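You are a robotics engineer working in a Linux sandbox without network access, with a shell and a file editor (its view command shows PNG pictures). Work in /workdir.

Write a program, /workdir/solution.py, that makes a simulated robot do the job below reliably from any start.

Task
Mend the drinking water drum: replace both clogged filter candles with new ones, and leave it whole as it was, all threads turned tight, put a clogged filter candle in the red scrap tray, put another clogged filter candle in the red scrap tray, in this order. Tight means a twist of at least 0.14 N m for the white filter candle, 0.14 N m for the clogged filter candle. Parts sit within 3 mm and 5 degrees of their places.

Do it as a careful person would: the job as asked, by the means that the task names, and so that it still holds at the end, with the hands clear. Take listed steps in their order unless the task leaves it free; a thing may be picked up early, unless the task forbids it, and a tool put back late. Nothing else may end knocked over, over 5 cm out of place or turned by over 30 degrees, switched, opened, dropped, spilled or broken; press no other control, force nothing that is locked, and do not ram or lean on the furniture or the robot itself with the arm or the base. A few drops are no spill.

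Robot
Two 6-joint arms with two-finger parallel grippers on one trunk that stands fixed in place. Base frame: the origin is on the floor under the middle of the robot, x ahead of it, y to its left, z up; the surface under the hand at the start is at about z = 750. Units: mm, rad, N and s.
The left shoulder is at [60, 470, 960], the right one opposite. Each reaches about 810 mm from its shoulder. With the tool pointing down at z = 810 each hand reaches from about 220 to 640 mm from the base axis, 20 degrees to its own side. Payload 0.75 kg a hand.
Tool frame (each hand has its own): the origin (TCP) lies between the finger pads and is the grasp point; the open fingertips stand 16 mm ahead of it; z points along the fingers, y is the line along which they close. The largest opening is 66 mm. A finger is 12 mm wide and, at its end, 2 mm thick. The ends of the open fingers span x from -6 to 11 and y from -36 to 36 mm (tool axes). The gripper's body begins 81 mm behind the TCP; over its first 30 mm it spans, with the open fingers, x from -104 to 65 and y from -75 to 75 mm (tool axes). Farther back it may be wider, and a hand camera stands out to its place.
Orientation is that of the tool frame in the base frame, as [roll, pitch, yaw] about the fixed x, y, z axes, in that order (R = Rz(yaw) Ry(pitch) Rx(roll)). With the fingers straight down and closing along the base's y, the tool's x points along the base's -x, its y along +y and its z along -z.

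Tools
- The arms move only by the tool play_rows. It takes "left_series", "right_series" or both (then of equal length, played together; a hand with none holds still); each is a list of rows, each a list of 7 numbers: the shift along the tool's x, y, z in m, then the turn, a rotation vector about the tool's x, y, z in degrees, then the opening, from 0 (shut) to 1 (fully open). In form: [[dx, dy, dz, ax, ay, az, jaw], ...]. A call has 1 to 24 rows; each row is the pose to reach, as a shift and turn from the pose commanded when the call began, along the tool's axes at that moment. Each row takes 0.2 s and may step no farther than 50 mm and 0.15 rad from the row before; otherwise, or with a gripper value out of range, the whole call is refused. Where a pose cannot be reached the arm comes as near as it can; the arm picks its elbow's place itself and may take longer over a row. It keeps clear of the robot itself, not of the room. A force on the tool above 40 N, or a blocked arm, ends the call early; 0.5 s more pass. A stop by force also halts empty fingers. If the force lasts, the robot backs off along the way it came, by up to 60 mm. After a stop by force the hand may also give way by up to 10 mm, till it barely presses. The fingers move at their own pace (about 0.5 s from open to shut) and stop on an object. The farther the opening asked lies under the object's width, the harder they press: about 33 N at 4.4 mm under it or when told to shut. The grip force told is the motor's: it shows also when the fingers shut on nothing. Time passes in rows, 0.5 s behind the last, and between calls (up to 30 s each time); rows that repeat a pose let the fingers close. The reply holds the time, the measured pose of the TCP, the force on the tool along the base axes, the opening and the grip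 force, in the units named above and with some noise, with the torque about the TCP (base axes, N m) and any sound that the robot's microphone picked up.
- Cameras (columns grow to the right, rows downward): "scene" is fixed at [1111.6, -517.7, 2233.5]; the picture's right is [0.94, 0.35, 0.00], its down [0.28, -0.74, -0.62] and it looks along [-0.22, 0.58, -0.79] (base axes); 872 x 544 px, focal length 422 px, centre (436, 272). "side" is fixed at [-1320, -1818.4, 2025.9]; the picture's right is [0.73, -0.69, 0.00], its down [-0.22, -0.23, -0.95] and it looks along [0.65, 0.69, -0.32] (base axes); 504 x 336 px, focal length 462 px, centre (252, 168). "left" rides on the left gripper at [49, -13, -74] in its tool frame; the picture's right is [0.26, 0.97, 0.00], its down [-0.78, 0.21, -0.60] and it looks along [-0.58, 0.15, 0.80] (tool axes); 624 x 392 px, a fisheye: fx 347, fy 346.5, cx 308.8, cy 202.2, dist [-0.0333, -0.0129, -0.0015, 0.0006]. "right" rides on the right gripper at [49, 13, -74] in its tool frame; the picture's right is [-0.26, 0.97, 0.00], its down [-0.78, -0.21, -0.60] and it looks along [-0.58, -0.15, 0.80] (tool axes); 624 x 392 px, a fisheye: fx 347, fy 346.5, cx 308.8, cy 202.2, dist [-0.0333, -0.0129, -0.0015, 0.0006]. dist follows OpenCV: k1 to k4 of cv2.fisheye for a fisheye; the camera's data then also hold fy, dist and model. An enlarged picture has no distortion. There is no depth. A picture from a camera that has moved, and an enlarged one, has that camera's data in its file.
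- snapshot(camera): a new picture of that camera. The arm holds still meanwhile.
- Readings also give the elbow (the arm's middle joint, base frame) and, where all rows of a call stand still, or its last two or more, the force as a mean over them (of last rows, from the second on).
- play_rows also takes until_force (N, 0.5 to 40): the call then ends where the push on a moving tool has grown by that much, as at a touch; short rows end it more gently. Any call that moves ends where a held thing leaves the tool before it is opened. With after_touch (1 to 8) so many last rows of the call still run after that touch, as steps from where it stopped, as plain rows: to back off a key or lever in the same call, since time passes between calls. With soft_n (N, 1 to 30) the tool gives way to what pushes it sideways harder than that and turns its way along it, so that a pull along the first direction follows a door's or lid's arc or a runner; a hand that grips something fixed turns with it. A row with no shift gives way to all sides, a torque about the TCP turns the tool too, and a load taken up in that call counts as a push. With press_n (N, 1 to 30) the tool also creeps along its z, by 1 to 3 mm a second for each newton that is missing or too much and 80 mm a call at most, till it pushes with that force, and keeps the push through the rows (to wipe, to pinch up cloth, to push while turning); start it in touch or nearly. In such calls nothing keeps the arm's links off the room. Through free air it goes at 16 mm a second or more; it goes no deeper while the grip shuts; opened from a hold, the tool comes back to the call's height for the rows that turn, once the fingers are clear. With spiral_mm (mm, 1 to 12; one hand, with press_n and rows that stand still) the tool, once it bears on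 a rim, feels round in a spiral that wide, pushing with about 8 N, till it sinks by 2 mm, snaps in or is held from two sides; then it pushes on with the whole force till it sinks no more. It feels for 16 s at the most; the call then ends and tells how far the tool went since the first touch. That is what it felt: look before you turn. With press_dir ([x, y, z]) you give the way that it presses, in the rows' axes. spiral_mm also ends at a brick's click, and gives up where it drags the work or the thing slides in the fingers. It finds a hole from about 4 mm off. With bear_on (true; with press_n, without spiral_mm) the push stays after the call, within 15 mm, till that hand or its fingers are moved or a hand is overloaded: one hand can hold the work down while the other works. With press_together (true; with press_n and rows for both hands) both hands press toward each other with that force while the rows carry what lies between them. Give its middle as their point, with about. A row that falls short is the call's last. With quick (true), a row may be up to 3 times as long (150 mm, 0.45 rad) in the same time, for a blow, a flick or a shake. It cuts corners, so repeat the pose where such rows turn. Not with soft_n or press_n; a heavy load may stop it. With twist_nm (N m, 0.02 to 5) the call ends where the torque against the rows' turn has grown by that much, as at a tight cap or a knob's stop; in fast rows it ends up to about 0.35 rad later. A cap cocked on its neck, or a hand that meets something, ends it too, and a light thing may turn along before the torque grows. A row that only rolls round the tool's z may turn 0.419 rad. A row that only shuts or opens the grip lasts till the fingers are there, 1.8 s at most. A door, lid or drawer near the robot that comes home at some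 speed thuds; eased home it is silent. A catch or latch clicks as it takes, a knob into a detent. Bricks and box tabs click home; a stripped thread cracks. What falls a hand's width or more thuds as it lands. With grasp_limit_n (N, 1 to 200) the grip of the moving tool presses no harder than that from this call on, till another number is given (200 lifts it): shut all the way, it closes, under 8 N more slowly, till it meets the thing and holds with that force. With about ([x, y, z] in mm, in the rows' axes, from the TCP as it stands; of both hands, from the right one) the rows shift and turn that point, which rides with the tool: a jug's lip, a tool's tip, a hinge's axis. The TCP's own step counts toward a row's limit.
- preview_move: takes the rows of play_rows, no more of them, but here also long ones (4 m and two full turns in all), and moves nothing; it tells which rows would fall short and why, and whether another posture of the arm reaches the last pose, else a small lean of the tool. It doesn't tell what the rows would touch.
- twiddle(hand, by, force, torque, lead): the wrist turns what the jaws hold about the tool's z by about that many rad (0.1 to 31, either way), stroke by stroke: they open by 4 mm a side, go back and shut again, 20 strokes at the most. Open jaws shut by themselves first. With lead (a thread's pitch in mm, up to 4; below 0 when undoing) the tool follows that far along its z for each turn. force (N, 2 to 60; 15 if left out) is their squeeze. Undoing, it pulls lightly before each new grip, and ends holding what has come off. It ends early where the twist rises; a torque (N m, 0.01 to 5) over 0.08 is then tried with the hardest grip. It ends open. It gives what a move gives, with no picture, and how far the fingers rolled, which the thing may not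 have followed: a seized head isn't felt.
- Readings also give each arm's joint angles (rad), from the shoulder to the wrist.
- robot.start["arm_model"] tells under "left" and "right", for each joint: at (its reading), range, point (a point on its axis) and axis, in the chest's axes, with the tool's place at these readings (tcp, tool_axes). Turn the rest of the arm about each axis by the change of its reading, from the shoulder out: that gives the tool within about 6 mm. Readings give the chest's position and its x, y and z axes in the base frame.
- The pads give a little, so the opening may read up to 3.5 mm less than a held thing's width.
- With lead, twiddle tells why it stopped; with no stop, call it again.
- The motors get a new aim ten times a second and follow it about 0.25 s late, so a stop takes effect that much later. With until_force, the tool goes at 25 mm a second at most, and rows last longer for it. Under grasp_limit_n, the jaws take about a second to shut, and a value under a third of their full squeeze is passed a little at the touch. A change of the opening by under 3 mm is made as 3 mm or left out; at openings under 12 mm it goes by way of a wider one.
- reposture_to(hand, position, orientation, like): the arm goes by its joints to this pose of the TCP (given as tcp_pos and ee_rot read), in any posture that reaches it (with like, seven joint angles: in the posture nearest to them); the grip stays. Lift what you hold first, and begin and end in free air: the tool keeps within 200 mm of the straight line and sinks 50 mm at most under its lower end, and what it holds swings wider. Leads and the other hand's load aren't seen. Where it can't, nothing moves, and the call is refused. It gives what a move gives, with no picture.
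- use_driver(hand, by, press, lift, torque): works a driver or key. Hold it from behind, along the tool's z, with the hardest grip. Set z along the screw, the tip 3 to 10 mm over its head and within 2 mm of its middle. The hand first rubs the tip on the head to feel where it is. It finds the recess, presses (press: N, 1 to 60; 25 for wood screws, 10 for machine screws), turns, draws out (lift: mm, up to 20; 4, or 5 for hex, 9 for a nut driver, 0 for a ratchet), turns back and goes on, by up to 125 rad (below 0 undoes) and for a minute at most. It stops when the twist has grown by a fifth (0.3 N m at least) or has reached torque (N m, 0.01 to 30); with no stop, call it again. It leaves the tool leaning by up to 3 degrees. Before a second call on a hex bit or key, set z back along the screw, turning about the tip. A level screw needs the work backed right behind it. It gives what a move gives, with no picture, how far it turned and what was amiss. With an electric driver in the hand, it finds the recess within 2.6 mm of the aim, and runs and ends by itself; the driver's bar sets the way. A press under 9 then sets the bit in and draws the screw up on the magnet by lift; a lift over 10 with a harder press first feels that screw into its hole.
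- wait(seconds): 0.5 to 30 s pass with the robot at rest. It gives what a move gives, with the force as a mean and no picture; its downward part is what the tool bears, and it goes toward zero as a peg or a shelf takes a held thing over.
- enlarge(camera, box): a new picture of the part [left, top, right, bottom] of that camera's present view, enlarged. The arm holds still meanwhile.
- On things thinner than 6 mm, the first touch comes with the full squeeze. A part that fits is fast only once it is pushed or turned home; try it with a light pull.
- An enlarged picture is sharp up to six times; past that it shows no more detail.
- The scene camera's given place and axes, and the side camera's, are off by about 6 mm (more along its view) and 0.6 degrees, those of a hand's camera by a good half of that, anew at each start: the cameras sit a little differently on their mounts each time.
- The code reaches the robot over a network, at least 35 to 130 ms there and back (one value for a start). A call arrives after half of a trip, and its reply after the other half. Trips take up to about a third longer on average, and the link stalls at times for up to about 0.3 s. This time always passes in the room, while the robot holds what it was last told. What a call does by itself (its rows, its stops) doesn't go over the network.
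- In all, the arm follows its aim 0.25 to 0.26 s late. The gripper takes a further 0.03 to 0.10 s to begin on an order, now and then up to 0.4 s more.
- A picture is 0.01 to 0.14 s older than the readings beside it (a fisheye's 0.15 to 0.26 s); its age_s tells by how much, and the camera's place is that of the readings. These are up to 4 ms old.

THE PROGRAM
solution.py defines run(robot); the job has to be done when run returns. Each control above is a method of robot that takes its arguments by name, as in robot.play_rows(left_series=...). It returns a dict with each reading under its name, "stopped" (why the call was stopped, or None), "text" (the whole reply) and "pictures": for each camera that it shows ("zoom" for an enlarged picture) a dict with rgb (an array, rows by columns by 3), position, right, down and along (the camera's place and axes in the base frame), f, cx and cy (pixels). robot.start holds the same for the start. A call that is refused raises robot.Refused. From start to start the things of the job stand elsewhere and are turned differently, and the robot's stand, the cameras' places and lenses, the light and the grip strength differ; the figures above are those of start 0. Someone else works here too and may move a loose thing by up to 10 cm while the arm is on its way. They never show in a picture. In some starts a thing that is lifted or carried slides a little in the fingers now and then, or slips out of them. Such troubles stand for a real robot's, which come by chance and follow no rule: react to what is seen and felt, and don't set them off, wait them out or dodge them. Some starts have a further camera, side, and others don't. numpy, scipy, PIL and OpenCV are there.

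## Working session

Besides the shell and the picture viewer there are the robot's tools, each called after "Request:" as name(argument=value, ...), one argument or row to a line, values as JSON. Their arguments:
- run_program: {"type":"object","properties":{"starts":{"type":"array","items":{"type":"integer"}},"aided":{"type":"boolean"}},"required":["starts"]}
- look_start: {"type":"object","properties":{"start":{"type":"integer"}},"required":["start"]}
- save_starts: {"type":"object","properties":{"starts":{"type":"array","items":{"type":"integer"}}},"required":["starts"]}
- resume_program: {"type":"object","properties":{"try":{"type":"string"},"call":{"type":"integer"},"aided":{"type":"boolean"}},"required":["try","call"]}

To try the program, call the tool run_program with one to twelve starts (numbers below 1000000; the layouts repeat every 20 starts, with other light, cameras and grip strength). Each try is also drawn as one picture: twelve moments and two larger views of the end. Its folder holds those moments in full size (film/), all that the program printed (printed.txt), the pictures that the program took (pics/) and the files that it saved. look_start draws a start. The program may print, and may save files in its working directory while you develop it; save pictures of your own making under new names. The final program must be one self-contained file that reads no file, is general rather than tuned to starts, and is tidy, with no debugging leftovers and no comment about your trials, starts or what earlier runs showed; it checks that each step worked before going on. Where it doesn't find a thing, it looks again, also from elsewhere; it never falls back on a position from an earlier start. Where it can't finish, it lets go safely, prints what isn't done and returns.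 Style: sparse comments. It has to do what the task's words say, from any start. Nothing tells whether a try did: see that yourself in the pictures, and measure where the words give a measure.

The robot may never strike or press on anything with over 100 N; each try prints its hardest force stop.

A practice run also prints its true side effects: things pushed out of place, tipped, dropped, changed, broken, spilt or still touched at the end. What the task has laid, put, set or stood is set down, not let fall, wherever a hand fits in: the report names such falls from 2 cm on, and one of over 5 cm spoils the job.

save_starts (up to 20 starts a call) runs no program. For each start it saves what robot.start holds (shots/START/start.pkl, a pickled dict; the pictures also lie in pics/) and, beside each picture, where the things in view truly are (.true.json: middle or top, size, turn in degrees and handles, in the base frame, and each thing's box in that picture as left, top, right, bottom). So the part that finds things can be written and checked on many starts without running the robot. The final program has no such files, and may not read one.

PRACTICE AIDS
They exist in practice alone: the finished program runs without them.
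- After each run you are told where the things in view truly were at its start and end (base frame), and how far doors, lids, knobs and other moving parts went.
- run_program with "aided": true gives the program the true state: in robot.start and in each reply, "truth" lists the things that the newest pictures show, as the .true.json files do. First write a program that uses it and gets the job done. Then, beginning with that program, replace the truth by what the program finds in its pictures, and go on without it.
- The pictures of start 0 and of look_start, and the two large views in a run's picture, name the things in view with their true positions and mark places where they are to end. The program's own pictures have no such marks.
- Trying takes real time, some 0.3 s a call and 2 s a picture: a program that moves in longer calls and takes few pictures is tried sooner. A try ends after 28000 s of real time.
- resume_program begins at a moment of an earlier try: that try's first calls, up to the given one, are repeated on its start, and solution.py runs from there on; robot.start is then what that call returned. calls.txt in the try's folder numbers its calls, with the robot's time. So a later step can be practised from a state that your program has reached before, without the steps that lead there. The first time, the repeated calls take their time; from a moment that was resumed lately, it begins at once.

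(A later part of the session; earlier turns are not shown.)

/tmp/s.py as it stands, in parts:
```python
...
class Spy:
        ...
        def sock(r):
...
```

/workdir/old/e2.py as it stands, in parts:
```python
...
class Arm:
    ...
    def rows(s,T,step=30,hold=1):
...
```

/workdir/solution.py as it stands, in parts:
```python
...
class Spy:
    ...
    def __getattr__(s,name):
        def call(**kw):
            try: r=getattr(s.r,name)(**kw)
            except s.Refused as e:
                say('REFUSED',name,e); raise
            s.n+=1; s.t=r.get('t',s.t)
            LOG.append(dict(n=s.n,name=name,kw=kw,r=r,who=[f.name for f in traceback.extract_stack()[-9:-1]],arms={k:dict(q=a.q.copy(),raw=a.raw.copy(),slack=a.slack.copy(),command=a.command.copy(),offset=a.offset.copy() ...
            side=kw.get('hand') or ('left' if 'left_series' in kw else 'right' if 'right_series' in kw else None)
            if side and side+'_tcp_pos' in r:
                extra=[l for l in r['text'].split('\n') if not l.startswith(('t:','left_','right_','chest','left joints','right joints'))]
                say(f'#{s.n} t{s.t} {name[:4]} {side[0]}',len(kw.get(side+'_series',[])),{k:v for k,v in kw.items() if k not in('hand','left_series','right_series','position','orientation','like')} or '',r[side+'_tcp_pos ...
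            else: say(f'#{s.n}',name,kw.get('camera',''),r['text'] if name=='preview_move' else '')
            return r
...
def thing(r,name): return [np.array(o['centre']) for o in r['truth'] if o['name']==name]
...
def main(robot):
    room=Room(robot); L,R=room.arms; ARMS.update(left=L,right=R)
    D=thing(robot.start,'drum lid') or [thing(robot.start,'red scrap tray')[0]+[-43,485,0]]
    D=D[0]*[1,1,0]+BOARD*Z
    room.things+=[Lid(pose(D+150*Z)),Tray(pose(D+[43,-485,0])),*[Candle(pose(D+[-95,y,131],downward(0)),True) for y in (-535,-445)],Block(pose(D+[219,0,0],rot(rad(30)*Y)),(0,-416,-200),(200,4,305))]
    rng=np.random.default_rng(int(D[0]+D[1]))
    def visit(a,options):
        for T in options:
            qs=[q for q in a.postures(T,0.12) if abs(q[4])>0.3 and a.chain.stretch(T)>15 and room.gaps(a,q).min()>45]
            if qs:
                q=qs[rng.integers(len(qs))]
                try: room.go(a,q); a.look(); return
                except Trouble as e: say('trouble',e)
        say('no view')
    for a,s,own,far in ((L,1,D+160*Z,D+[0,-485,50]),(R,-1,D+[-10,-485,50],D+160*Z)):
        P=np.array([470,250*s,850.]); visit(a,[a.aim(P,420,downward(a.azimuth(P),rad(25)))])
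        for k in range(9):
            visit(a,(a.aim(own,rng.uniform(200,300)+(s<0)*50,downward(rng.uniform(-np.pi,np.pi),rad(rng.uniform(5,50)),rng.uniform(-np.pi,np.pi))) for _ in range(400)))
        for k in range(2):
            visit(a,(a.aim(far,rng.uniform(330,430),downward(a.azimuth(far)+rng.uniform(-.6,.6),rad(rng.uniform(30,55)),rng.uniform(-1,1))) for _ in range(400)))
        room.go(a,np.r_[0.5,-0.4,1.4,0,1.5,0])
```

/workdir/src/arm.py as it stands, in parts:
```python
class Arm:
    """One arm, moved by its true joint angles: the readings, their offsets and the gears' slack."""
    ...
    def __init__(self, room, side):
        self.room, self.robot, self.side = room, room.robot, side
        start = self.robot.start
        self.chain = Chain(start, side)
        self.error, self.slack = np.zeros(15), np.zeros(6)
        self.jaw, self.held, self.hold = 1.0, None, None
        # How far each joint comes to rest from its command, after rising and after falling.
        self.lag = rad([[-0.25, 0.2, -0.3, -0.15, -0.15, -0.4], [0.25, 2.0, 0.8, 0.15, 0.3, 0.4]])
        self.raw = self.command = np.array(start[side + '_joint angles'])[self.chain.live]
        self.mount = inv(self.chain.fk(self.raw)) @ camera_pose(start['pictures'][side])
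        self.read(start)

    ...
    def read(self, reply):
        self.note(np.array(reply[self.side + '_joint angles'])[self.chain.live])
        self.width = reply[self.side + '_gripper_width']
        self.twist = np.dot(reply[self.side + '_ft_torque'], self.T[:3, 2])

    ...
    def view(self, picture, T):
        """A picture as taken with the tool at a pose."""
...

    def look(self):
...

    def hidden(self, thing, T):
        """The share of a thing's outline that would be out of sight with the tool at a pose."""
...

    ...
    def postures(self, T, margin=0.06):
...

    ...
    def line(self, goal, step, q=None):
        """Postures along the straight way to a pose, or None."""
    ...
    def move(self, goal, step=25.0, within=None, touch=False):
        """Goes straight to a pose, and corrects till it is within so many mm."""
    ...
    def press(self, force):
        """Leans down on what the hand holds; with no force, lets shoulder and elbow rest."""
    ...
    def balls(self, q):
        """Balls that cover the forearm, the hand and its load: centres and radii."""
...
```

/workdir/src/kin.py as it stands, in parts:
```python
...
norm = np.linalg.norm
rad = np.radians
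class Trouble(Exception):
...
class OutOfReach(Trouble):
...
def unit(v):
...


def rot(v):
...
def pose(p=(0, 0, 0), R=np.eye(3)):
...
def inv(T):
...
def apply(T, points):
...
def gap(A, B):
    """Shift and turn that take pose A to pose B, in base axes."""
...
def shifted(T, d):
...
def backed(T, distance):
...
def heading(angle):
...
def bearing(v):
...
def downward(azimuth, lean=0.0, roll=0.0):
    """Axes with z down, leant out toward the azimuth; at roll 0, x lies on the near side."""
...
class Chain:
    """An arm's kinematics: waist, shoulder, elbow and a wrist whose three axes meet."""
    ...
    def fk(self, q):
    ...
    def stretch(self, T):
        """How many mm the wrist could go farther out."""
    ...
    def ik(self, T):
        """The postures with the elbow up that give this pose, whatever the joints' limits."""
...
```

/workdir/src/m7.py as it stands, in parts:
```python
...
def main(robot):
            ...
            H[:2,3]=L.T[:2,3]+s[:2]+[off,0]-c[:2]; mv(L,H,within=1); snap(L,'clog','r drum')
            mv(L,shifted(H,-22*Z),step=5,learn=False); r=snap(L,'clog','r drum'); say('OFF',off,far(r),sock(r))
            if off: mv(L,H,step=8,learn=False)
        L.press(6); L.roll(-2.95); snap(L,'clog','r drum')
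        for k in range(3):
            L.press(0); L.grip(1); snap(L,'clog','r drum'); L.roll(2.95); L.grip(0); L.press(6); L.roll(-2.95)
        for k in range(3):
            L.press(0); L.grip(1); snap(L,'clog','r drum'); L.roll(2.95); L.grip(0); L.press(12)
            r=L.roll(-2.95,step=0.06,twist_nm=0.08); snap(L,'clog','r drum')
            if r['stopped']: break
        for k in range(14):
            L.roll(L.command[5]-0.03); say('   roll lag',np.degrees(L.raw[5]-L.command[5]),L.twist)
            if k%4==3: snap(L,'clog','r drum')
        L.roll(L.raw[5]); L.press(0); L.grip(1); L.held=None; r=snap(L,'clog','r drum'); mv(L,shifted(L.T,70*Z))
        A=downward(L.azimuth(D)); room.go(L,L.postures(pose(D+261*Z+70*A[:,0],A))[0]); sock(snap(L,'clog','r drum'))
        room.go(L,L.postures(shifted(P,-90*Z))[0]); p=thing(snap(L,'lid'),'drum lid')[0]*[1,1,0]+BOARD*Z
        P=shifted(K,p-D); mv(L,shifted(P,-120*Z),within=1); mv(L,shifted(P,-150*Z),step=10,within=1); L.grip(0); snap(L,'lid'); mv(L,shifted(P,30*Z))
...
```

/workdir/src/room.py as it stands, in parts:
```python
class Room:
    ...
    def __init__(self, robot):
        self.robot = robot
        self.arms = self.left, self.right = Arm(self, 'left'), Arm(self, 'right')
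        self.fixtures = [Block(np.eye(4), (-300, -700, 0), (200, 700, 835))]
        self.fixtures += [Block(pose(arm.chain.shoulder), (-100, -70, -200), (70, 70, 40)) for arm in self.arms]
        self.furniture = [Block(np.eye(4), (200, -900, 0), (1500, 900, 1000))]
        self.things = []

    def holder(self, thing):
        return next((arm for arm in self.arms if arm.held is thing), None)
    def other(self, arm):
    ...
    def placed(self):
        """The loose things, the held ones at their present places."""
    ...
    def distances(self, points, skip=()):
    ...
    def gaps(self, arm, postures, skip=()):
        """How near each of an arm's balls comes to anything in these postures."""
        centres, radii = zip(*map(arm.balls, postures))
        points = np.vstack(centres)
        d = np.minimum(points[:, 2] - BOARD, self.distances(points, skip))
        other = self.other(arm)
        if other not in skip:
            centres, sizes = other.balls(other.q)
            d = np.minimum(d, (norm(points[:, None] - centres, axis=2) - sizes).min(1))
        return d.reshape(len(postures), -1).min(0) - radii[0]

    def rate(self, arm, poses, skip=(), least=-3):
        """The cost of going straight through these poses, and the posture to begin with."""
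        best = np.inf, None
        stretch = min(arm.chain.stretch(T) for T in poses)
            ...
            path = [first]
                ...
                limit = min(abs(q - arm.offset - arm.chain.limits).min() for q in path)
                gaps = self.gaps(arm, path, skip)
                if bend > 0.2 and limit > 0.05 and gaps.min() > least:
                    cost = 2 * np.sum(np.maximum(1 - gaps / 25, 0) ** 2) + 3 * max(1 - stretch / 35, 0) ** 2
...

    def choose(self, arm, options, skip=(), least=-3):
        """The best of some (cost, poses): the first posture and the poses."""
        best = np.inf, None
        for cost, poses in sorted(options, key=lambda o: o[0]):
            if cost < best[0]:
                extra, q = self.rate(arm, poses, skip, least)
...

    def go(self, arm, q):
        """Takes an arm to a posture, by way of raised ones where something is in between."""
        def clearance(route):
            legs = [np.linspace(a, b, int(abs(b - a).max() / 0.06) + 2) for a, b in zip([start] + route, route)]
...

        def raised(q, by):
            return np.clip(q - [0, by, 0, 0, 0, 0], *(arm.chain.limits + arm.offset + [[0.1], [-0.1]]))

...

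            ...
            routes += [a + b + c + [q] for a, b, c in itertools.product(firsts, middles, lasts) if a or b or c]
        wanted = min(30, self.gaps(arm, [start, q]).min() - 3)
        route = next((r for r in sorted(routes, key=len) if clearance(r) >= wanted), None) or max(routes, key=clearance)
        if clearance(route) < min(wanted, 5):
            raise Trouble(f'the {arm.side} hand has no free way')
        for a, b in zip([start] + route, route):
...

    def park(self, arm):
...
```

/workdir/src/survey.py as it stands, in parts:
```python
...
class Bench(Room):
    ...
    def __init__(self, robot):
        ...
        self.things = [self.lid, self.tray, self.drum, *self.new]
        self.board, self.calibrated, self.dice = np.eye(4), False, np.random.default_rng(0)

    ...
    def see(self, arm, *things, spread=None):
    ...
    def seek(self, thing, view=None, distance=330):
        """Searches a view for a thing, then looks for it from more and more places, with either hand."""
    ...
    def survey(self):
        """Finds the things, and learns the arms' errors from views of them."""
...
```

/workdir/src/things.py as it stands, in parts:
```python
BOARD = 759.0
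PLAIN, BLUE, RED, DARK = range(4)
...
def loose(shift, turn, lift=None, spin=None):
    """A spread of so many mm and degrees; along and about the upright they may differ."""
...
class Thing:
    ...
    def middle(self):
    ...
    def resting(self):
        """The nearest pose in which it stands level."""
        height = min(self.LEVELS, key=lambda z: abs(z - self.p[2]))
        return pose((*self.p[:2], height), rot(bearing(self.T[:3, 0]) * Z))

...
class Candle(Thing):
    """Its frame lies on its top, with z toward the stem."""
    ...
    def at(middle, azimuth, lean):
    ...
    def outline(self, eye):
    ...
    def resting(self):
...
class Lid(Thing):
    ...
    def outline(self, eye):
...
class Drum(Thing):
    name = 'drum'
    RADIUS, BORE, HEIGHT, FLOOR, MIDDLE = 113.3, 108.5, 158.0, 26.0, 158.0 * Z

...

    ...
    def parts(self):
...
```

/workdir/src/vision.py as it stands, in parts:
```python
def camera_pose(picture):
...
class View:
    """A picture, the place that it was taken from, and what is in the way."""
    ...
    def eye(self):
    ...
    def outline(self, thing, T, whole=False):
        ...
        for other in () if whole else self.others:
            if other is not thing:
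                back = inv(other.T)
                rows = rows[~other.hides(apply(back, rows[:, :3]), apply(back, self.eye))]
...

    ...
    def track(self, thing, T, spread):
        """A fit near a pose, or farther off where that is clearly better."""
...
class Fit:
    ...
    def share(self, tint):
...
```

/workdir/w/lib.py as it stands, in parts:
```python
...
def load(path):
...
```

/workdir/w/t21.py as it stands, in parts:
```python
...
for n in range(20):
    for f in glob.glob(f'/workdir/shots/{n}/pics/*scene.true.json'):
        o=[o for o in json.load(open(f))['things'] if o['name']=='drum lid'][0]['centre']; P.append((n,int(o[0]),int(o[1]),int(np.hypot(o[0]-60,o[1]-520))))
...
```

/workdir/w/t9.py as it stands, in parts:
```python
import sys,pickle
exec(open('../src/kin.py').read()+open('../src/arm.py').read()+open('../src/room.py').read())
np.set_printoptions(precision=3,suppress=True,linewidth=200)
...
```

```bash
cd /workdir && python3 - <<'EOF'
p='src/things.py'; s=open(p).read()
s=s.replace("return pose((*self.p[:2], height), rot(bearing(self.T[:3, 0]) * Z))","return pose((*self.middle[:2], height), rot(bearing(self.T[:3, 0]) * Z))")
open(p,'w').write(s)
p='src/vision.py'; s=open(p).read()
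s=s.replace("            if other is not thing:\n","            if other is not thing and not other.lost:\n")
open(p,'w').write(s)
p='src/room.py'; s=open(p).read()
s=s.replace('''        """How near each of an arm's balls comes to anything in these postures."""''','''        """How far each of an arm's balls is from anything, in each of these postures."""''')
s=s.replace("return d.reshape(len(postures), -1).min(0) - radii[0]","return d.reshape(len(postures), -1) - radii")
s=s.replace("gaps = self.gaps(arm, path, skip)\n","gaps = self.gaps(arm, path, skip).min(0)\n")
a=s.index("        def clearance(route)"); b=s.index("        def raised")
s=s[:a]+'''        def slack(route):
            """The clearance beyond what is wanted, which is less close to the two ends."""
            path = np.vstack([np.linspace(a, b, int(abs(b - a).max() / 0.06) + 2) for a, b in zip([start] + route, route)])
            tcp, gaps = np.array([arm.chain.fk(v)[:3, 3] for v in path]), self.gaps(arm, path).min(1)
            wanted = np.minimum(*(gaps[k] - 3 + 0.3 * norm(tcp - tcp[k], axis=1) for k in (0, -1)))
            return np.min(gaps - np.minimum(wanted, 30))

'''+s[b:]
a=s.index("        wanted = min(30"); b=s.index("            raise Trouble(f'the {arm.side} hand has no free way')")
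s=s[:a]+'''        route = next((r for r in sorted(routes, key=len) if slack(r) >= 0), None) or max(routes, key=slack)
        if slack(route) < -15:
'''+s[b:]
s=s.replace("        self.things = []\n","        self.things = []\n        self.dice, self.failures = np.random.default_rng(0), 0\n")
s=s.replace('''        """The best of some (cost, poses): the first posture and the poses."""
        best = np.inf, None
        for cost, poses in sorted(options, key=lambda o: o[0]):
''','''        """The best of some (cost, poses): the first posture and the poses."""
        best = np.inf, None
        for cost, poses in sorted(((cost + self.whim(), poses) for cost, poses in options), key=lambda o: o[0]):
''').replace('''    def choose(self''','''    def whim(self):
        """A random cost, so that a step that has failed is tried another way."""
        return self.dice.random() * self.failures

    def choose(self''')
open(p,'w').write(s)
p='src/survey.py'; s=open(p).read()
s=s.replace("self.board, self.calibrated, self.dice = np.eye(4), False, np.random.default_rng(0)","self.board, self.calibrated = np.eye(4), False")
open(p,'w').write(s)
EOF
cat > src/job.py <<'EOF'


class Hands(Bench):
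    """Taking, passing and laying down. The left hand takes a candle by its top, the right one by its side."""

    AJAR = 0.87
    TOP = pose(23 * Z)
    SIDES = [(cost, pose(depth * Z, rot(rad(slant) * Y)))
             for cost, depth, slant in ((0, 68, 72), (0.3, 68, 84), (0.8, 62, 60))]

    @staticmethod
    def approach(grasp, far=75, near=45):
        return [backed(grasp, far), backed(grasp, near), grasp]

    def close_on(self, arm, thing, q, poses):
        """Closes in on a thing with a look from each of two poses, and shuts the fingers at the third."""
        far, near, grasp = (inv(thing.T) @ T for T in poses[:3])
        if arm.jaw < 1:
            arm.grip(1.0)
        self.go(arm, q)
        self.see(arm, thing)
        if norm(gap(arm.T, thing.T @ far)[:3]) > 12:
            arm.move(thing.T @ far)
        for _ in range(3):
            arm.move(thing.T @ near, within=3)
            self.see(arm, thing)
            if norm(gap(arm.T, thing.T @ near)[:3]) < 4.5:
                break
        arm.move(thing.T @ grasp, step=12, within=1.1)
        self.shut(arm, thing.GRIP)

    def shut(self, arm, width):
        arm.grip(0.0)
        if abs(arm.width - width) > 5:
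            raise Trouble(f'the {arm.side} hand has no proper grip')

    def hold(self, arm, thing):
        if isinstance(thing, Candle):
            toward = thing.T[:3, :2].T @ (arm.T[:3, 0] + arm.T[:3, 2])
            thing.T = thing.T @ pose(R=rot(bearing(toward) * Z))
        arm.held, arm.hold = thing, inv(arm.T) @ thing.T

    def release(self, arm):
        arm.press(0)
        self.placed()
        arm.held = None
        arm.grip(max(self.AJAR, arm.jaw))
        clear = [T for T in (backed(arm.T, d) for d in (70, 55, 42)) if arm.chain.stretch(T) > 3 and arm.line(T, 25)]
        if clear:
            arm.move(clear[0], step=15)

    def lower(self, arm, place, within=2.5):
        arm.move(shifted(place @ inv(arm.hold), 13 * Z), within=within)
        arm.move(shifted(place @ inv(arm.hold), -5 * Z), step=5, touch=True)

    def pick_up(self, arm, candle):
        options = []
        for spin, (cost, grip) in itertools.product(rad(np.arange(0, 360, 8)), self.SIDES):
            grasp = candle.T @ pose(R=rot(spin * Z)) @ grip
            options.append((cost + 3 * abs(grasp[2, 1]), self.approach(grasp) + [shifted(grasp, 60 * Z)]))
        self.park(self.other(arm))
        self.close_on(arm, candle, *self.choose(arm, options, [candle]))
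        self.hold(arm, candle)
        arm.move(shifted(arm.T, 60 * Z), step=12)

    def hand_over(self, giver, taker):
        candle, best = giver.held, (np.inf, None, None)
        grips = [(0, self.TOP)] if taker is self.left else self.SIDES
        self.track(giver.look(), candle)
        for z, x, y, lean, azimuth in itertools.product((110, 150, 200), (15, 55), (170, 210, 250, 290), (30, 45), (-60, -85)):
            T = Candle.at(apply(self.board, (x, y, z)), rad(azimuth), rad(lean))
            offered, cost = T @ inv(giver.hold), z / 80 + self.whim()
            if cost < best[0]:
                extra, q = self.rate(giver, [offered, backed(offered, 70)], [taker])
                cost += extra
            if cost < best[0]:
                cost += min(c + self.rate(taker, self.approach(T @ grip), [giver])[0] for c, grip in grips)
                best = min(best, (cost, q, offered), key=lambda b: b[0])
        if best[1] is None:
            raise OutOfReach('the hands cannot meet')
        self.park(taker)
        self.go(giver, best[1])
        giver.move(best[2], within=4)
        giver.press(0)
        self.placed()
        options = [(cost, self.approach(candle.T @ grip)) for cost, grip in grips]
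        self.close_on(taker, candle, *self.choose(taker, options, [giver]))
        self.placed()
        self.hold(taker, candle)
        giver.held = None
        self.release(giver)
        self.park(giver)

    def fetch(self, arm, candle):
        """Gets a loose candle into a hand, wherever it is."""
        if not self.holder(candle):
            if candle.lost:
                self.seek(candle)
            try:
                self.pick_up(self.right, candle)
            except OutOfReach:
                self.pick_up(self.left, candle)
                self.lay(self.left, self.lane())
                self.pick_up(self.right, candle)
        if arm.held is not candle:
            self.hand_over(self.other(arm), arm)

    def lane(self):
        """Places for a lying candle on the board between tray and drum, with their costs."""
        places = []
        for x, y in itertools.product(range(20, 181, 40), range(140, 341, 25)):
            p = apply(self.board, (x, y, 25))
            reach = norm(p - self.right.chain.shoulder)
            places += [(reach / 200 + abs(turn), Candle.at(p, self.right.azimuth(p) + turn, np.pi / 2))
                       for turn in (0, -0.35, -0.7, 0.35)]
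        return places

    def lay(self, arm, places):
        """Lays the held candle at the best of some (cost, pose)."""
        candle, options = arm.held, []
        self.track(arm.look(), candle)
        for (cost, place), spin in itertools.product(places, (0, -0.25, 0.25)):
            if self.distances(apply(place, candle.BALLS[:, :3])).min() > 30:
                T = place @ pose(R=rot(spin * Z)) @ inv(arm.hold)
                options.append((cost + 2 * abs(spin), [shifted(T, 85 * Z), T, backed(T, 70)]))
        q, poses = self.choose(arm, options)
        place = poses[1] @ arm.hold
        self.go(arm, q)
        self.track(arm.look(), candle)
        self.lower(arm, place)
        self.release(arm)
        candle.T = place
        self.see(arm, candle)


class Job(Hands):
    ROLL, TIGHT = 2.95, 0.36

    def __init__(self, robot):
        super().__init__(robot)
        self.closed, self.pulled = None, np.zeros(3)

    def carry_lid(self, places):
        """Takes the lid by its knob, brings it over the best of some (cost, pose), and returns that pose."""
        arm, lid, options = self.left, self.lid, []

        def high(T, grip):
            return shifted(T, (BOARD + self.drum.HEIGHT + 25 - T[2, 3]) * Z) @ grip

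        if arm.held:
            self.placed()
            grips = [(0, inv(arm.hold))]
        else:
            lid.T = lid.resting()
            knob = apply(lid.T, 37 * Z)
            grips = [(abs(lean - 24) / 20 + abs(swing), inv(lid.T) @ backed(pose(knob, downward(arm.azimuth(knob) + swing, rad(lean))), 9))
                     for lean, swing in itertools.product((16, 24, 32, 40), (0, -0.25, 0.25))]
        for (cost, place), (extra, grip) in itertools.product(places, grips):
            taking = [] if arm.held else self.approach(lid.T @ grip, 75, 35)
            options.append((cost + extra, taking + [high(lid.T, grip), high(place, grip), place @ grip]))
        q, poses = self.choose(arm, options, [lid])
        place = poses[-1] @ (arm.hold if arm.held else inv(poses[2]) @ lid.T)
        if not arm.held:
            self.close_on(arm, lid, q, poses)
            self.hold(arm, lid)
        arm.move(high(lid.T, inv(arm.hold)), step=15)
        self.see(arm, lid)
        arm.move(high(place, inv(arm.hold)))
        self.see(arm, lid)
        return place

    def open_drum(self):
        arm, lid = self.left, self.lid
        if lid.lost:
            self.seek(lid)
        if arm.held or lid.p[2] > BOARD + 75:
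            if not arm.held:
                self.drum.T = pose((*lid.middle[:2], BOARD), self.drum.T[:3, :3])
            places = []
            for x, y in itertools.product(range(30, 391, 20), range(230, 671, 20)):
                place = pose(apply(self.board, (x, y, 0)), lid.resting()[:3, :3])
                column = np.vstack([apply(place, lid.BALLS[:, :3] + z * Z) for z in (0, 40, 150)])
                away = norm(place[:3, 3] - self.drum.p)
                if 248 < away < 300 and self.distances(column, [lid]).min() > 28:
                    places.append((away / 30 + 3 * (y < 450), place))
            place = self.carry_lid(places)
            self.lower(arm, place)
            self.release(arm)
            lid.T = place
            self.see(arm, lid)

    def find_sockets(self):
        """Sees how the drum is turned; socket 0 becomes the farther one."""
        drum = self.drum
        self.seek(drum, distance=260)
        if drum.T[:3, 0] @ (drum.p - self.left.chain.shoulder) > 0:
            drum.T = drum.T @ pose(R=rot(np.pi * Z))
        self.closed = pose(self.lid.LEVELS[1] * Z - BOARD * Z, drum.resting()[:3, :3].T @ self.lid.resting()[:3, :3])

    def way_in(self, k, grip, high, low, rolls=np.linspace(-2.6, 1, 10)):
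        """Plans the way down to a socket from a height, leaning about the candle's tip where the arm is short."""
        arm, drum, options = self.left, self.drum, []
        drum.T = drum.resting()
        tip = apply(drum.T @ drum.seat(k), Candle.LENGTH * Z)

        def tool(height, lean, roll):
            return backed(pose(tip + height * Z, downward(arm.azimuth(tip), lean, roll)), Candle.LENGTH) @ grip

        for roll in rolls:
            cost = 5 * arm.hidden(drum, tool(low, 0, roll))
            options += [(cost + 2 * lean, [tool(high, lean, roll), tool(low, 0, roll), tool(0, 0, roll)])
                        for lean in rad([0, 6, 12, 18, 24])]
        return self.choose(arm, options)

    def bring_near(self, k):
        """Slides the drum by a candle till it is no farther from its own place than work on a socket needs."""
        arm, drum = self.left, self.drum
        if drum.lost:
            self.seek(drum)
        above = shifted(drum.resting() @ drum.seat(k) @ self.TOP, 45 * Z - self.pulled)
        lack = 18 - arm.chain.stretch(above)
        shift = -1.05 * lack * (lack > 8) * heading(arm.azimuth(above[:3, 3])) - self.pulled
        if norm(shift) < 9:
            return
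        if arm.held:
            self.hand_over(arm, self.right)
        options = []
        for (candle, seat), lean in itertools.product(drum.parts(), rad([0, 12, 24])):
            p = apply(drum.T @ seat, self.TOP[:3, 3])
            grasp = pose(p, downward(arm.azimuth(p), lean))
            options.append((3 * lean + 20 * candle.new, self.approach(grasp) + [shifted(grasp, shift)]))
        self.close_on(arm, drum, *self.choose(arm, options))
        before = drum.middle
        arm.move(shifted(arm.T, shift), step=4, within=2.5)
        drum.T, self.pulled = shifted(drum.T, shift), self.pulled + shift
        self.release(arm)
        self.see(arm, drum, spread=loose(5, 0.5, 1.5, 6))
        self.pulled += (drum.middle - before - shift) * (1, 1, 0)

    def grip_socket(self, k):
        self.bring_near(k)
        self.close_on(self.left, self.drum, *self.way_in(k, self.TOP, 85, 42))

    def turn(self, candle, angle, force=0, **options):
        """Unscrews the gripped candle by an angle, stroke by stroke; tells whether no twist stopped it."""
        arm, way, goal = self.left, np.sign(angle), candle.undone + angle
        while way * (goal - candle.undone) > 0.08:
            if way * arm.raw[5] > self.ROLL - 0.1:
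                arm.press(0)
                arm.grip(self.AJAR)
                arm.roll(-way * self.ROLL)
                self.shut(arm, candle.GRIP)
            if force:
                arm.press(force)
            before = arm.raw[5]
            ran = arm.roll(np.clip(arm.command[5] + goal - candle.undone, -self.ROLL, self.ROLL), touch=True, **options)
            candle.undone += arm.raw[5] - before
            if not ran or abs(arm.raw[5] - arm.command[5]) > 0.06:
                return False
        return True

    def loosen(self, candle):
        """Breaks a thread's hold while leaning on it, so that the drum does not turn along."""
        for force in (14, 22, 28):
            before = self.drum.T
            self.turn(candle, 0.22, force, step=0.06)
            self.see(self.left, self.drum, spread=loose(5, 0.5, 1.5, 6))
            if abs(gap(before, self.drum.T)[5]) < 0.1:
                return self.turn(candle, 1.3, force, step=0.15)
            self.turn(candle, -0.22, step=0.06)
            self.drum.T = before
        raise Trouble('the drum turns along with the candle')

    def detach(self, k):
        candle = self.drum.candles[k]
        candle.T, candle.lost = self.drum.T @ self.drum.seat(k), False
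        self.drum.candles[k] = None
        self.things.append(candle)

    def attach(self, k, candle):
        self.left.held, self.drum.candles[k] = None, candle
        self.things.remove(candle)

    def gauge(self, k, candle):
        """Looks how far a candle's tip is beside and above its seat."""
        self.see(self.left, self.drum, candle)
        tip = apply(inv(self.drum.T @ self.drum.seat(k)) @ candle.T, candle.LENGTH * Z)
        return norm(tip[:2]), candle.LENGTH - tip[2]

    def take_out(self, k):
        arm, drum, candle = self.left, self.drum, self.clogged[k]
        if candle in drum.candles:
            self.grip_socket(k)
            if candle.undone < 1:
                self.loosen(candle)
            if not self.turn(candle, max(candle.THREAD + 4.4 - candle.undone, 2 * np.pi)):
                raise Trouble('the clogged candle does not turn')
            self.detach(k)
            self.hold(arm, candle)
            arm.move(shifted(arm.T, 15 * Z), step=6, within=3)
            if not self.track(arm.look(), drum) or norm(gap(drum.T, drum.resting()) * [0, 0, 1, 120, 120, 0]) > 5:
                arm.move(shifted(arm.T, -15 * Z), step=5, touch=True)
                self.attach(k, candle)
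                raise Trouble('the clogged candle is not free of its thread')
            _, poses = self.way_in(k, inv(arm.hold), 155, 22, [-arm.q[5]])
            arm.move(poses[0], step=15)

    def lay_aside(self, candle):
        self.fetch(self.right, candle)
        self.lay(self.right, self.lane())

    def put_in(self, k):
        arm, drum, candle = self.left, self.drum, self.new[k]
        if candle in drum.candles:
            return
        self.bring_near(k)
        self.fetch(arm, candle)
        self.see(arm, candle)
        q, poses = self.way_in(k, inv(arm.hold), 155, 19)
        above, hover = (inv(drum.T) @ T @ arm.hold for T in poses[:2])
        self.go(arm, q)
        self.see(arm, drum, candle)
        arm.move(drum.T @ above @ inv(arm.hold), within=8)
        for _ in range(4):
            arm.move(drum.T @ hover @ inv(arm.hold), step=15, within=2)
            for _ in range(3):
                if self.gauge(k, candle)[0] < 1.2:
                    break
                arm.move(drum.T @ hover @ inv(arm.hold), within=0.7)
            arm.move(shifted(drum.T @ hover @ inv(arm.hold), -17 * Z), step=4, touch=True)
            beside, rise = self.gauge(k, candle)
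            if beside < 3.5 and rise < 9.7:
                self.attach(k, candle)
                candle.undone = candle.THREAD
                self.turn(candle, -1.8, 6, step=0.15, twist_nm=0.2)
                arm.roll(arm.raw[5])
                return self.release(arm)
        arm.move(poses[0], step=15)
        raise Trouble('the new candle does not find its socket')

    def snug(self):
        """Turns on in small steps; tells whether the twist has come up to tight."""
        arm, readings = self.left, [0]
        arm.press(14)
        for _ in range(9):
            arm.roll(arm.command[5] - 0.01)
            readings.append(-arm.twist)
            if min(readings[-2:]) > self.TIGHT - 0.04 and readings[-1] > self.TIGHT:
                arm.roll(arm.raw[5])
                return True
        return False

    def screw_home(self, k):
        arm, candle = self.left, self.new[k]
        self.grip_socket(k)
        if candle.undone > 1.4:
            self.turn(candle, 1.2 - candle.undone, 6, twist_nm=0.2)
        if not any(not self.turn(candle, -2.5, 14, step=0.03, twist_nm=0.08) and self.snug() for _ in range(10)):
            raise Trouble('the new candle does not come tight')
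        candle.undone = 0.0
        self.release(arm)
        self.detach(k)
        try:
            beside, rise = self.gauge(k, candle)
        finally:
            self.attach(k, candle)
        if beside > 4 or rise > 3.5:
            raise Trouble('the new candle is tight but not home')

    def lid_lean(self):
        """Looks which way the lid leans: toward its low side."""
        self.see(self.left, self.lid, spread=self.HELD)
        return self.lid.T[:3, 2] * (1, 1, 0)

    def close_drum(self):
        arm, lid, drum = self.left, self.lid, self.drum
        self.open_drum()
        self.seek(drum, distance=260)
        place = self.carry_lid([(0, drum.resting() @ self.closed)])
        for _ in range(6):
            self.lower(arm, place, within=0.8)
            lean = self.lid_lean()
            if norm(lean) < rad(1.2):
                break
            place = shifted(place, 1.8 * unit(lean))
        self.release(arm)
        if norm(self.lid_lean()) > rad(1.3) or lid.p[2] > lid.LEVELS[1] + 3:
            raise Trouble('the lid does not sit in the drum')
        self.park(arm)

    def scrap(self, candle):
        tray = self.tray
        self.fetch(self.right, candle)
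        self.seek(tray)
        frame = tray.resting()
        self.lay(self.right, [(abs(abs(y) - 46) / 12 + abs(turn), frame @ Candle.at((x, y, tray.FLOOR + 25), end + turn, np.pi / 2))
                              for x, y, end, turn in itertools.product((-4, 4), (-54, -46, -38, 38, 46, 54), (0, np.pi), (0, -0.2, 0.2))])
        self.seek(tray)
        if not self.track(self.right.look(), candle):
            self.seek(candle)
        if (abs(apply(inv(tray.T), candle.middle)) > [*(tray.HALF - 20), 40]).any():
            raise Trouble('the clogged candle does not lie in the tray')

    def clear(self):
        for arm in self.arms:
            self.park(arm)

    def recover(self):
        """Frees the empty hands, and lifts what the others hold."""
        for arm in self.arms:
            with contextlib.suppress(Trouble):
                if arm.held:
                    arm.move(shifted(arm.T, 15 * Z), step=8)
                elif abs(arm.q - self.PARKED).max() > 0.15:
                    self.release(arm)

    def attempt(self, step, *arguments):
        for self.failures in range(5):
            try:
                step(*arguments)
                return True
            except Trouble as trouble:
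                print(f'Trouble: {trouble}.')
                self.recover()
        return False

    def let_go(self):
        for arm in self.arms:
            if arm.held is self.lid:
                self.attempt(self.open_drum)
            elif arm.held:
                self.attempt(self.lay_aside, arm.held)
        for arm in self.arms:
            with contextlib.suppress(Trouble):
                if arm.held:
                    centres, radii = arm.balls(arm.q)
                    arm.move(shifted(arm.T, (BOARD - np.min(centres[:, 2] - radii)) * Z), step=5, touch=True)
                    self.release(arm)
        self.attempt(self.clear)
EOF
cat > src/main.py <<'EOF'


def run(robot):
    job = Job(robot)
    steps = [('find the things', job.survey), ('take the lid off', job.open_drum), ('find the sockets', job.find_sockets)]
    for k, which in enumerate(('far', 'near')):
        steps += [(f'unscrew the {which} clogged candle', job.take_out, k),
                  ('lay it aside', job.lay_aside, job.clogged[k]),
                  (f'put a new candle in the {which} socket', job.put_in, k),
                  ('screw it tight', job.screw_home, k)]
    steps += [('put the lid back', job.close_drum),
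              ('put a clogged candle in the tray', job.scrap, job.clogged[1]),
              ('put the other one in the tray', job.scrap, job.clogged[0]),
              ('take the hands clear', job.clear)]
    for k, (_, *step) in enumerate(steps):
        if not job.attempt(*step):
            job.let_go()
            print('Not done:', '; '.join(name for name, *_ in steps[k:]))
            return
    print('Done.')
EOF
sed -i 's/RADIUS, BORE, HEIGHT, FLOOR, MIDDLE = 113.3, 108.5, 158.0, 26.0, 158.0 \* Z/RADIUS, BORE, HEIGHT, FLOOR, GRIP, MIDDLE = 113.3, 108.5, 158.0, 26.0, Candle.GRIP, 158.0 * Z/' src/things.py
cat > build.sh <<'EOF'
#!/bin/bash
cd /workdir/src; cat kin.py things.py vision.py arm.py room.py survey.py job.py main.py > ../solution.py
if [ "$1" != final ]; then cat dev.py $( [ -n "$1" ] && echo $1.py ) >> ../solution.py; fi
EOF
cat > src/dev.py <<'EOF'


import pickle, time, os, sys, traceback, copy
np.set_printoptions(precision=2,suppress=True,linewidth=200)
LOG=[]; OUT=open(os.environ.get('DEVLOG','log.txt'),'w'); DEV=dict(job=None,truth=[],t=0); EVENTS=[]
def say(*a):
    print(*a,file=OUT,flush=True)
def tag(t):
    j=DEV['job']
    return t.name.split()[0]+str((j.new if t.new else j.clogged).index(t)) if isinstance(t,Candle) else t.name.split()[-1]
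def state():
    j=DEV['job']
    if not j: return {}
    return dict(arms={a.side:dict(q=a.q.copy(),raw=a.raw.copy(),slack=a.slack.copy(),command=a.command.copy(),error=a.error.copy(),hold=a.hold,held=a.held and tag(a.held),width=a.width,jaw=a.jaw,lag=a.lag.copy()) for a in j.arms},
        things={tag(t):(t.T.copy(),t.lost) for t in j.things},sockets=[c and (tag(c),c.undone) for c in j.drum.candles])
class Spy:
    def __init__(s,r): s.r=r; s.start=r.start; s.Refused=r.Refused; s.n=0
    def __getattr__(s,name):
        def call(**kw):
            who=[f.name for f in traceback.extract_stack()[-12:-1] if f.name not in('play','follow','<genexpr>','wrapped','attempt','run','plain_run','<module>','_attempt')]
            try: r=getattr(s.r,name)(**kw)
            except s.Refused as e:
                say('REFUSED',name,e); raise
            s.n+=1; DEV['t']=r.get('t',DEV['t'])
            LOG.append(dict(n=s.n,name=name,kw=kw,r=r,who=who,**state()))
            side=kw.get('hand') or ('left' if 'left_series' in kw else 'right' if 'right_series' in kw else None)
            if side and side+'_tcp_pos' in r:
                extra=[l for l in r['text'].split('\n') if not l.startswith(('t:','left_','right_','chest','left joints','right joints'))]
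                say(f"#{s.n} t{DEV['t']} {'.'.join(who[-2:])} {side[0]}",len(kw.get(side+'_series',[])),r[side+'_tcp_pos'],'q',np.array(r[side+'_joint angles'])[[0,1,3,4,5,6]],'F',r[side+'_force'],'Mz',r[side+'_ft_torque'][2],'w',r[side+'_gripper_width'],*extra)
            else:
                DEV['truth']=r.get('truth',[])
                say(f"#{s.n} SNAP",kw.get('camera','')[:1],'.'.join(who[-3:-1]),*[f"{o['name'][:4] if o['name']!='filter drum' else 'DRUM'}{[int(v) for v in o['centre']]}y{int(o['yaw'])}t{o['tilt']}".replace(' ','') for o in DEV['truth'] if 'centre' in o and 'board' not in o['name']])
            return r
        return call
def versus(t,T):
    name,z={Lid:('drum lid',21.2),Drum:('filter drum',79),Tray:('red scrap tray',27)}.get(type(t)) or ('white filter candle' if t.new else 'clogged filter candle',63.5)
    c=apply(T,z*Z); o=[np.array(o['centre']) for o in DEV['truth'] if o['name']==name]
    tilt=np.degrees(np.arccos(min(1,abs(T[2,2]))))
    return f"{c.round(1)} tilt {tilt:.1f}"+(f" yaw {np.degrees(bearing(T[:3,0])):.1f}" if type(t) in(Drum,Tray) else '')+(f" err {(c-min(o,key=lambda p:norm(p-c))).round(1)}" if o else '')
def wrap(cls,name,after):
    f=getattr(cls,name)
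    def wrapped(*a,**k):
        r=f(*a,**k); after(r,*a,**k); return r
    setattr(cls,name,wrapped)
def _tracked(fit,view,t,T,spread):
    EVENTS.append(dict(n=len(LOG),kind='track',tag=tag(t),prior=T,spread=spread,T=fit.T,support=fit.support,cam=view.T))
    say('     track',tag(t),f'{fit.support:.2f}/{len(fit.hits)}',versus(t,fit.T),'moved',(apply(fit.T,t.MIDDLE)-apply(T,t.MIDDLE)).round(1),'' if fit.sure else 'UNSURE')
def _found(fit,view,t,*a):
    EVENTS.append(dict(n=len(LOG),kind='find',tag=tag(t),T=fit and fit.T,support=fit and fit.support,cam=view.T))
    say('     find',tag(t),fit and f'{fit.support:.2f}/{len(fit.hits)} '+versus(t,fit.T))
wrap(View,'track',_tracked); wrap(View,'find',_found)
wrap(Job,'__init__',lambda r,s,robot:DEV.update(job=s))
wrap(Job,'gauge',lambda r,*a:say('     gauge',np.round(r,1)))
wrap(Job,'turn',lambda r,s,c,*a,**k:say('     turn',r,'undone',round(c.undone,2)))
wrap(Job,'lid_lean',lambda r,*a:say('     lean',np.degrees(r[:2]).round(1)))
wrap(Job,'choose',lambda r,s,a,*b,**k:say('     plan',r[0].round(2),r[1][-1][:3,3].round(),r[1][-1][:3,2].round(2)))
wrap(Job,'survey',lambda r,s:[say('   ERR',np.degrees(a.error[:6]),a.error[6:9],np.degrees(a.error[9:12]),a.error[12:]) for a in s.arms]+[say('   AT',tag(t),t.middle.round(1)) for t in s.things])
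_cal=calibrate
def calibrate(arms,fits):
    r=_cal(arms,fits); say('     calibrate',len(fits),'median',np.median(r).round(1),'bad',int((r>30).sum())); return r
_att=Job.attempt
def _attempt(s,step,*a):
    def logged(*a):
        say(f"== {step.__name__} {[tag(v) if isinstance(v,Thing) else v for v in a]} try {s.failures} t{DEV['t']}")
        try: step(*a)
        except Trouble as e:
            say('!! TROUBLE',e,[f.name for f in traceback.extract_tb(e.__traceback__)][1:]); DEV['troubles']=DEV.get('troubles',0)+1
            if DEV['troubles']>DEV.get('most',9): raise RuntimeError('too many troubles')
            raise
    return _att(s,logged,*a)
Job.attempt=_attempt
plain_run=run
def run(robot):
    t0=time.time()
    try: plain_run(Spy(robot))
    except Exception:
        say(traceback.format_exc()); print(traceback.format_exc()[-300:])
    finally:
        say('END t',DEV['t'],'real',round(time.time()-t0),'cpu',round(time.process_time()))
        if 'DEVLOG' not in os.environ: pickle.dump((robot.start,LOG,EVENTS),open('log.pkl','wb'))
EOF
cat > w/fake.py <<'EOF'
# kinematic stand-in with made-up vision: python fake.py START [slip_at_call]; log in w/fake_START.txt
import pickle,numpy as np,json,glob,sys,os
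n=int(sys.argv[1]); os.environ['DEVLOG']=f'/workdir/w/fake_{n}.txt'
exec(open('/workdir/solution.py').read())
opt=dict(a.split('=') for a in sys.argv[2:])
class Fake:
    class Refused(Exception): pass
    def __init__(s):
        s.start=pickle.load(open(f'/workdir/shots/{n}/start.pkl','rb')); s.t=0; s.n=0
        D=[o for f in glob.glob(f'/workdir/shots/{n}/pics/*scene.true.json') for o in json.load(open(f))['things'] if o['name']=='drum lid'][0]['centre']; D=np.r_[D[:2],759.]
        s.W=dict(lid=pose(D+150*Z),drum=pose(D,rot(np.pi/2*Z)),tray=pose(D+[43,-485,0]),new0=pose(D+[-95,-535,131],downward(0)),new1=pose(D+[-95,-445,131],downward(0)))
        s.sock={'clogged0':[0,0.],'clogged1':[1,0.]}; s.sync()
        s.c={k:Chain(s.start,k) for k in ('left','right')}; s.q={k:np.array(s.start[k+'_joint angles'])[s.c[k].live] for k in s.c}; s.w=dict(left=66,right=66); s.h={}; s.tw=0; s.least=(99,)
    def sync(s):
        for c,(k,u) in s.sock.items(): s.W[c]=s.W['drum']@pose((100*k-50,0,153.5+min(u,8*np.pi)/2/np.pi*1.75),downward(0))
    def reply(s,stopped=None):
        s.n+=1
        if str(s.n) in opt:
            what=opt[str(s.n)].split(',')
            if what[0]=='slip':
                for k,(c,_) in list(s.h.items()):
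                    if c not in s.sock:
                        p=s.W[c][:3,3]; del s.h[k]; s.w[k]=0; s.W[c]=pose((p[0],p[1],759)) if c=='lid' else Candle.at((p[0]+float(what[1]),p[1]+float(what[2]),784),float(what[3]),np.pi/2); say('FAKE slip',c)
            else: s.W[what[0]]=shifted(s.W[what[0]],[float(what[1]),float(what[2]),0]); s.sync(); say('FAKE moved',what)
        r=dict(stopped=stopped,text='',t=round(s.t,1),truth=[],pictures={})
        for k in s.c:
            q=np.zeros(7); q[s.c[k].live]=s.q[k]
            r.update({k+'_joint angles':list(q),k+'_tcp_pos':list(s.c[k].fk(s.q[k])[:3,3].round(1).tolist()),k+'_force':[0,0,0],k+'_ft_torque':[0,0,s.tw],k+'_gripper_width':s.w[k]})
        return r
    def to(s,k,q):
        q0=s.q[k]; s.q[k]=q; T=s.c[k].fk(q); s.tw=0
        j=DEV['job']; a=j.arms[k=='right']; g=j.gaps(a,[q+a.offset],[] if j.calibrated else j.furniture).min()
        if g<-7: say('FAKE close',k,round(g))
        if k in s.h:
            c,H=s.h[k]
            if c in s.sock:
                kk,u=s.sock[c]; d=(T@H)[:3,3]-s.W[c][:3,3]
                if u>8*np.pi and d[2]>6: del s.sock[c]
                else:
                    if abs(q-q0)[5]>1e-3 and abs(q-q0)[:5].max()<1e-3:
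                        s.sock[c][1]=max(0,u+q[5]-q0[5])
                        if s.sock[c][1]==0: s.tw=.45
                    elif norm(d[:2])>3.9: s.W['drum']=shifted(s.W['drum'],d*[1,1,0])
                    s.sync(); return
            s.W[c]=T@H
            if c=='lid':
                floor=909 if norm((s.W[c]-s.W['drum'])[:2,3])<100 else 759; s.W[c][2,3]=max(s.W[c][2,3],floor)
            elif c[:3]=='new':
                for kk in (0,1):
                    d=apply(inv(s.W['drum'])@s.W[c],127*Z)-[100*kk-50,0,26.5]
                    if norm(d[:2])<3 and d[2]<7: s.sock[c]=[kk,8*np.pi]; s.sync(); s.h[k]=c,inv(T)@s.W[c]
    def play_rows(s,left_series=None,right_series=None,**kw):
        k='left' if left_series else 'right'; rows=left_series or right_series; T0=s.c[k].fk(s.q[k]); last=np.eye(4); assert len(rows)<=24; s.t+=0.6
        for r in rows:
            D=pose(np.array(r[:3])*1000,rot(np.radians(r[3:6]))); d=gap(last,D); last=D; s.t+=.2
            assert norm(d[:3])<=50 and norm(d[3:])<=(0.419 if norm(d[:5])<1e-6 else 0.15),d
            s.to(k,min(s.c[k].ik(T0@D),key=lambda q:abs(q-s.q[k]).max()))
            if s.tw and 'twist_nm' in kw: return s.reply('twist')
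        jaw=rows[-1][6]; T=s.c[k].fk(s.q[k])
        if jaw>.5: s.w[k]=66*jaw; s.h.pop(k,None)
        elif s.w[k]>50:
            s.w[k]=0
            for c,W in s.W.items():
                p=apply(inv(W),T[:3,3])
                if c=='lid' and norm(p-37*Z)<15 or c[-1] in '01' and norm(p[:2])<9 and 10<p[2]<100: s.h[k]=c,inv(T)@W; s.w[k]=31 if c=='lid' else 45
        return s.reply()
    def reposture_to(s,hand,position,orientation,like):
        q=np.array(like)[s.c[hand].live]; s.t+=0.8+abs(q-s.q[hand]).max()/1.4
        for v in np.linspace(s.q[hand],q,6)[1:]: s.to(hand,v)
        return s.reply()
    def snapshot(s,camera):
        p=dict(s.start['pictures'][camera]); c=s.c[camera]
        T=s.c[camera].fk(s.q[camera])@inv(c.fk(np.array(s.start[camera+'_joint angles'])[c.live]))@camera_pose(p)
        p.update(position=T[:3,3],right=T[:3,0],down=T[:3,1],along=T[:3,2]); return dict(s.reply(),pictures={camera:p})
F=Fake(); DEV['most']=int(opt.get('most',9))
def match(v,t,T,spread):
    W=F.W[tag(t)]
    if isinstance(t,(Lid,Candle)): W=W@pose(R=rot(bearing(W[:3,:2].T@T[:3,0])*Z))
    P,S,tints=v.outline(t,W); d=gap(T@pose(t.MIDDLE),W@pose(t.MIDDLE))
    if len(P)<20 or abs(d/np.diag(spread)).max()>5: return Fit(v,t,T)
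    N=S/np.sum(S**2,1,keepdims=True); J=np.c_[N,np.cross(P-apply(W,t.MIDDLE),N)]
    if isinstance(t,(Lid,Candle)): pass
    return Fit(v,t,W,J.T@J*.3,np.full(len(P),.8),tints)
View.match=match; View.scan=lambda v,t,g,radius=40:[F.W[tag(t)] if isinstance(t,(Candle,Drum)) else pose(F.W[tag(t)][:3,3],t.resting()[:3,:3])]; View.blobs=lambda *a:[]
Candle.admits=lambda s,f:f.share(BLUE)>.3
_init=Arm.__init__
def init(s,*a): _init(s,*a); s.lag*=0
Arm.__init__=init; Arm.SLACK=Arm.SLACK*0; Arm.STIFFNESS=1e5
run(F)
print(n,'t',round(F.t),'calls',F.n,F.sock,{k:apply(inv(F.W['drum' if k=='lid' else 'tray'])@F.W[k],60*Z).round().tolist() for k in ('lid','clogged0','clogged1')})
EOF
./build.sh && cd w && time python3 fake.py 0; grep -v "^#\|track" fake_0.txt | head -70
```

```text
Trouble: the right hand has no room or reach.
Trouble: the right hand has no room or reach.
Trouble: the right hand has no room or reach.
Trouble: the right hand has no room or reach.
Trouble: the right hand has no room or reach.
Not done: put a clogged candle in the tray; put the other one in the tray; take the hands clear
0 t 548 calls 440 {'new0': [0, 0], 'new1': [1, 0]} {'lid': [0.0, 0.0, 210.0], 'clogged0': [-118.0, 185.0, 20.0], 'clogged1': [2.0, 185.0, 20.0]}
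== wrapped [] try 0 t0
     plan [ 0.51 -0.35  1.55 -0.    1.69 -0.25] [ 307.  332. 1177.] [ 0.22 -0.12 -0.97]
     find lid 0.75/126 [430.  250.  930.2] tilt 0.0
     plan [ 0.5  -0.02  1.43 -0.    1.72 -0.26] [ 369. -301. 1108.] [ 0.  0. -1.]
     find tray 0.73/89 [ 473. -235.  786.] tilt 0.0 yaw 0.0
     find new0 0.61/26 [ 335.  -285.   826.5] tilt 0.0
     find new1 0.70/55 [ 335.  -195.   826.5] tilt 0.0
     plan [0.92 0.37 1.04 0.48 1.16 0.35] [ 335.   31. 1120.] [-0.02  0.68 -0.74]
     find tray 0.72/74 [ 473. -235.  786.] tilt 0.0 yaw 0.0
     find tray 0.73/89 [ 473. -235.  786.] tilt 0.0 yaw 0.0
     find tray 0.74/92 [ 473. -235.  786.] tilt 0.0 yaw 0.0
     find tray 0.74/93 [ 473. -235.  786.] tilt 0.0 yaw 0.0
     find tray 0.74/92 [ 473. -235.  786.] tilt 0.0 yaw 0.0
     find tray 0.73/78 [ 473. -235.  786.] tilt 0.0 yaw 0.0
     find lid 0.75/119 [430.  250.  930.2] tilt 0.0
     plan [ 1.04  0.47  1.12 -0.    1.05 -0.25] [ 354.  -35. 1021.] [ 0.24 -0.42 -0.88]
     find lid 0.76/139 [430.  250.  930.2] tilt 0.0
     find lid 0.76/153 [430.  250.  930.2] tilt 0.0
     find lid 0.76/166 [430.  250.  930.2] tilt 0.0
     find lid 0.75/133 [430.  250.  930.2] tilt 0.0
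     find lid 0.76/137 [430.  250.  930.2] tilt 0.0
     find lid 0.76/145 [430.  250.  930.2] tilt 0.0
     find tray 0.73/80 [ 473. -235.  786.] tilt 0.0 yaw 0.0
     calibrate 18 median 0.0 bad 0
     calibrate 35 median 0.0 bad 0
     calibrate 35 median 0.0 bad 0
   ERR [-0.  0.  0.  0.  0. -0.] [ 0.  0. -0.] [ 0.  0. -0.] [ 0. -0. -0.]
   ERR [-0. -0.  0.  0. -0. -0.] [ 0. -0.  0.] [-0. -0.  0.] [-0.  0.  0.]
   AT lid [430. 250. 919.]
   AT tray [ 473. -235.  814.]
   AT drum [430. 250. 917.]
   AT new0 [ 335. -285.  830.]
   AT new1 [ 335. -195.  830.]
== open_drum [] try 0 t43.7
     plan [ 0.54 -0.13  1.9  -0.    0.95 -0.  ] [602. 432. 804.] [ 0.35 -0.21 -0.91]
== find_sockets [] try 0 t60.6
     plan [ 0.54  0.07  1.41 -0.    1.65 -0.25] [ 386.  274. 1081.] [ 0. -0. -1.]
     find drum 0.78/327 [430. 250. 838.] tilt 0.0 yaw 90.0
== take_out [0] try 0 t62.9
     plan [0.63 0.36 1.36 0.   1.42 1.8 ] [430. 200. 890.] [ 0. -0. -1.]
     turn True undone 0.22
     turn True undone 1.52
     turn True undone 29.53
     plan [0.63 0.35 1.17 0.   1.62 1.83] [430. 200. 882.] [-0.  0. -1.]
== lay_aside ['clogged0'] try 0 t131.8
     plan [0.58 0.63 1.29 0.77 1.28 1.37] [392. -33. 861.] [-0.33  0.58 -0.74]
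     plan [ 0.96  0.49  1.56  0.    0.78 -0.  ] [347. -61. 851.] [ 0.18  0.25 -0.95]
== put_in [0] try 0 t155.9
     plan [-0.19  0.12  2.7   1.57  1.02  0.37] [ 335. -285.  888.] [ 0.32  0.8  -0.5 ]
     plan [ 1.01  0.45  1.34  0.02  0.83 -0.04] [381. -54. 901.] [ 0.25 -0.43 -0.87]
     plan [ 0.63  0.35  1.14 -0.    1.65  0.2 ] [430. 200. 890.] [ 0.  0. -1.]
     gauge [ 0. 19.]
     gauge [0. 7.]
     turn True undone 23.33
== screw_home [0] try 0 t202.5
     plan [0.63 0.36 1.35 0.   1.44 1.8 ] [430. 200. 896.] [ 0. -0. -1.]
     turn True undone 1.2
     turn False undone -0.01
     gauge [0. 0.]
== take_out [1] try 0 t274.5
     plan [ 0.43  0.19  1.61  0.    1.34 -1.  ] [430. 300. 890.] [ 0. -0. -1.]
     turn True undone 0.22
     turn True undone 1.52
     turn True undone 29.53
     plan [ 0.43  0.16  1.44 -0.    1.54 -0.97] [430. 300. 882.] [-0.  0. -1.]
== lay_aside ['clogged1'] try 0 t343.7
     plan [0.51 0.56 1.41 0.77 1.29 1.29] [392. -73. 862.] [-0.33  0.58 -0.74]
     plan [ 0.79  0.75  1.09  0.    0.99 -0.  ] [465. -60. 851.] [ 0.22  0.22 -0.95]
== put_in [1] try 0 t369.7
     plan [0.35 0.84 1.25 0.68 1.87 0.68] [ 335. -195.  888.] [-0.79  0.35 -0.5 ]
real	0m53.279s
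user	0m53.042s
sys	0m1.275s
```

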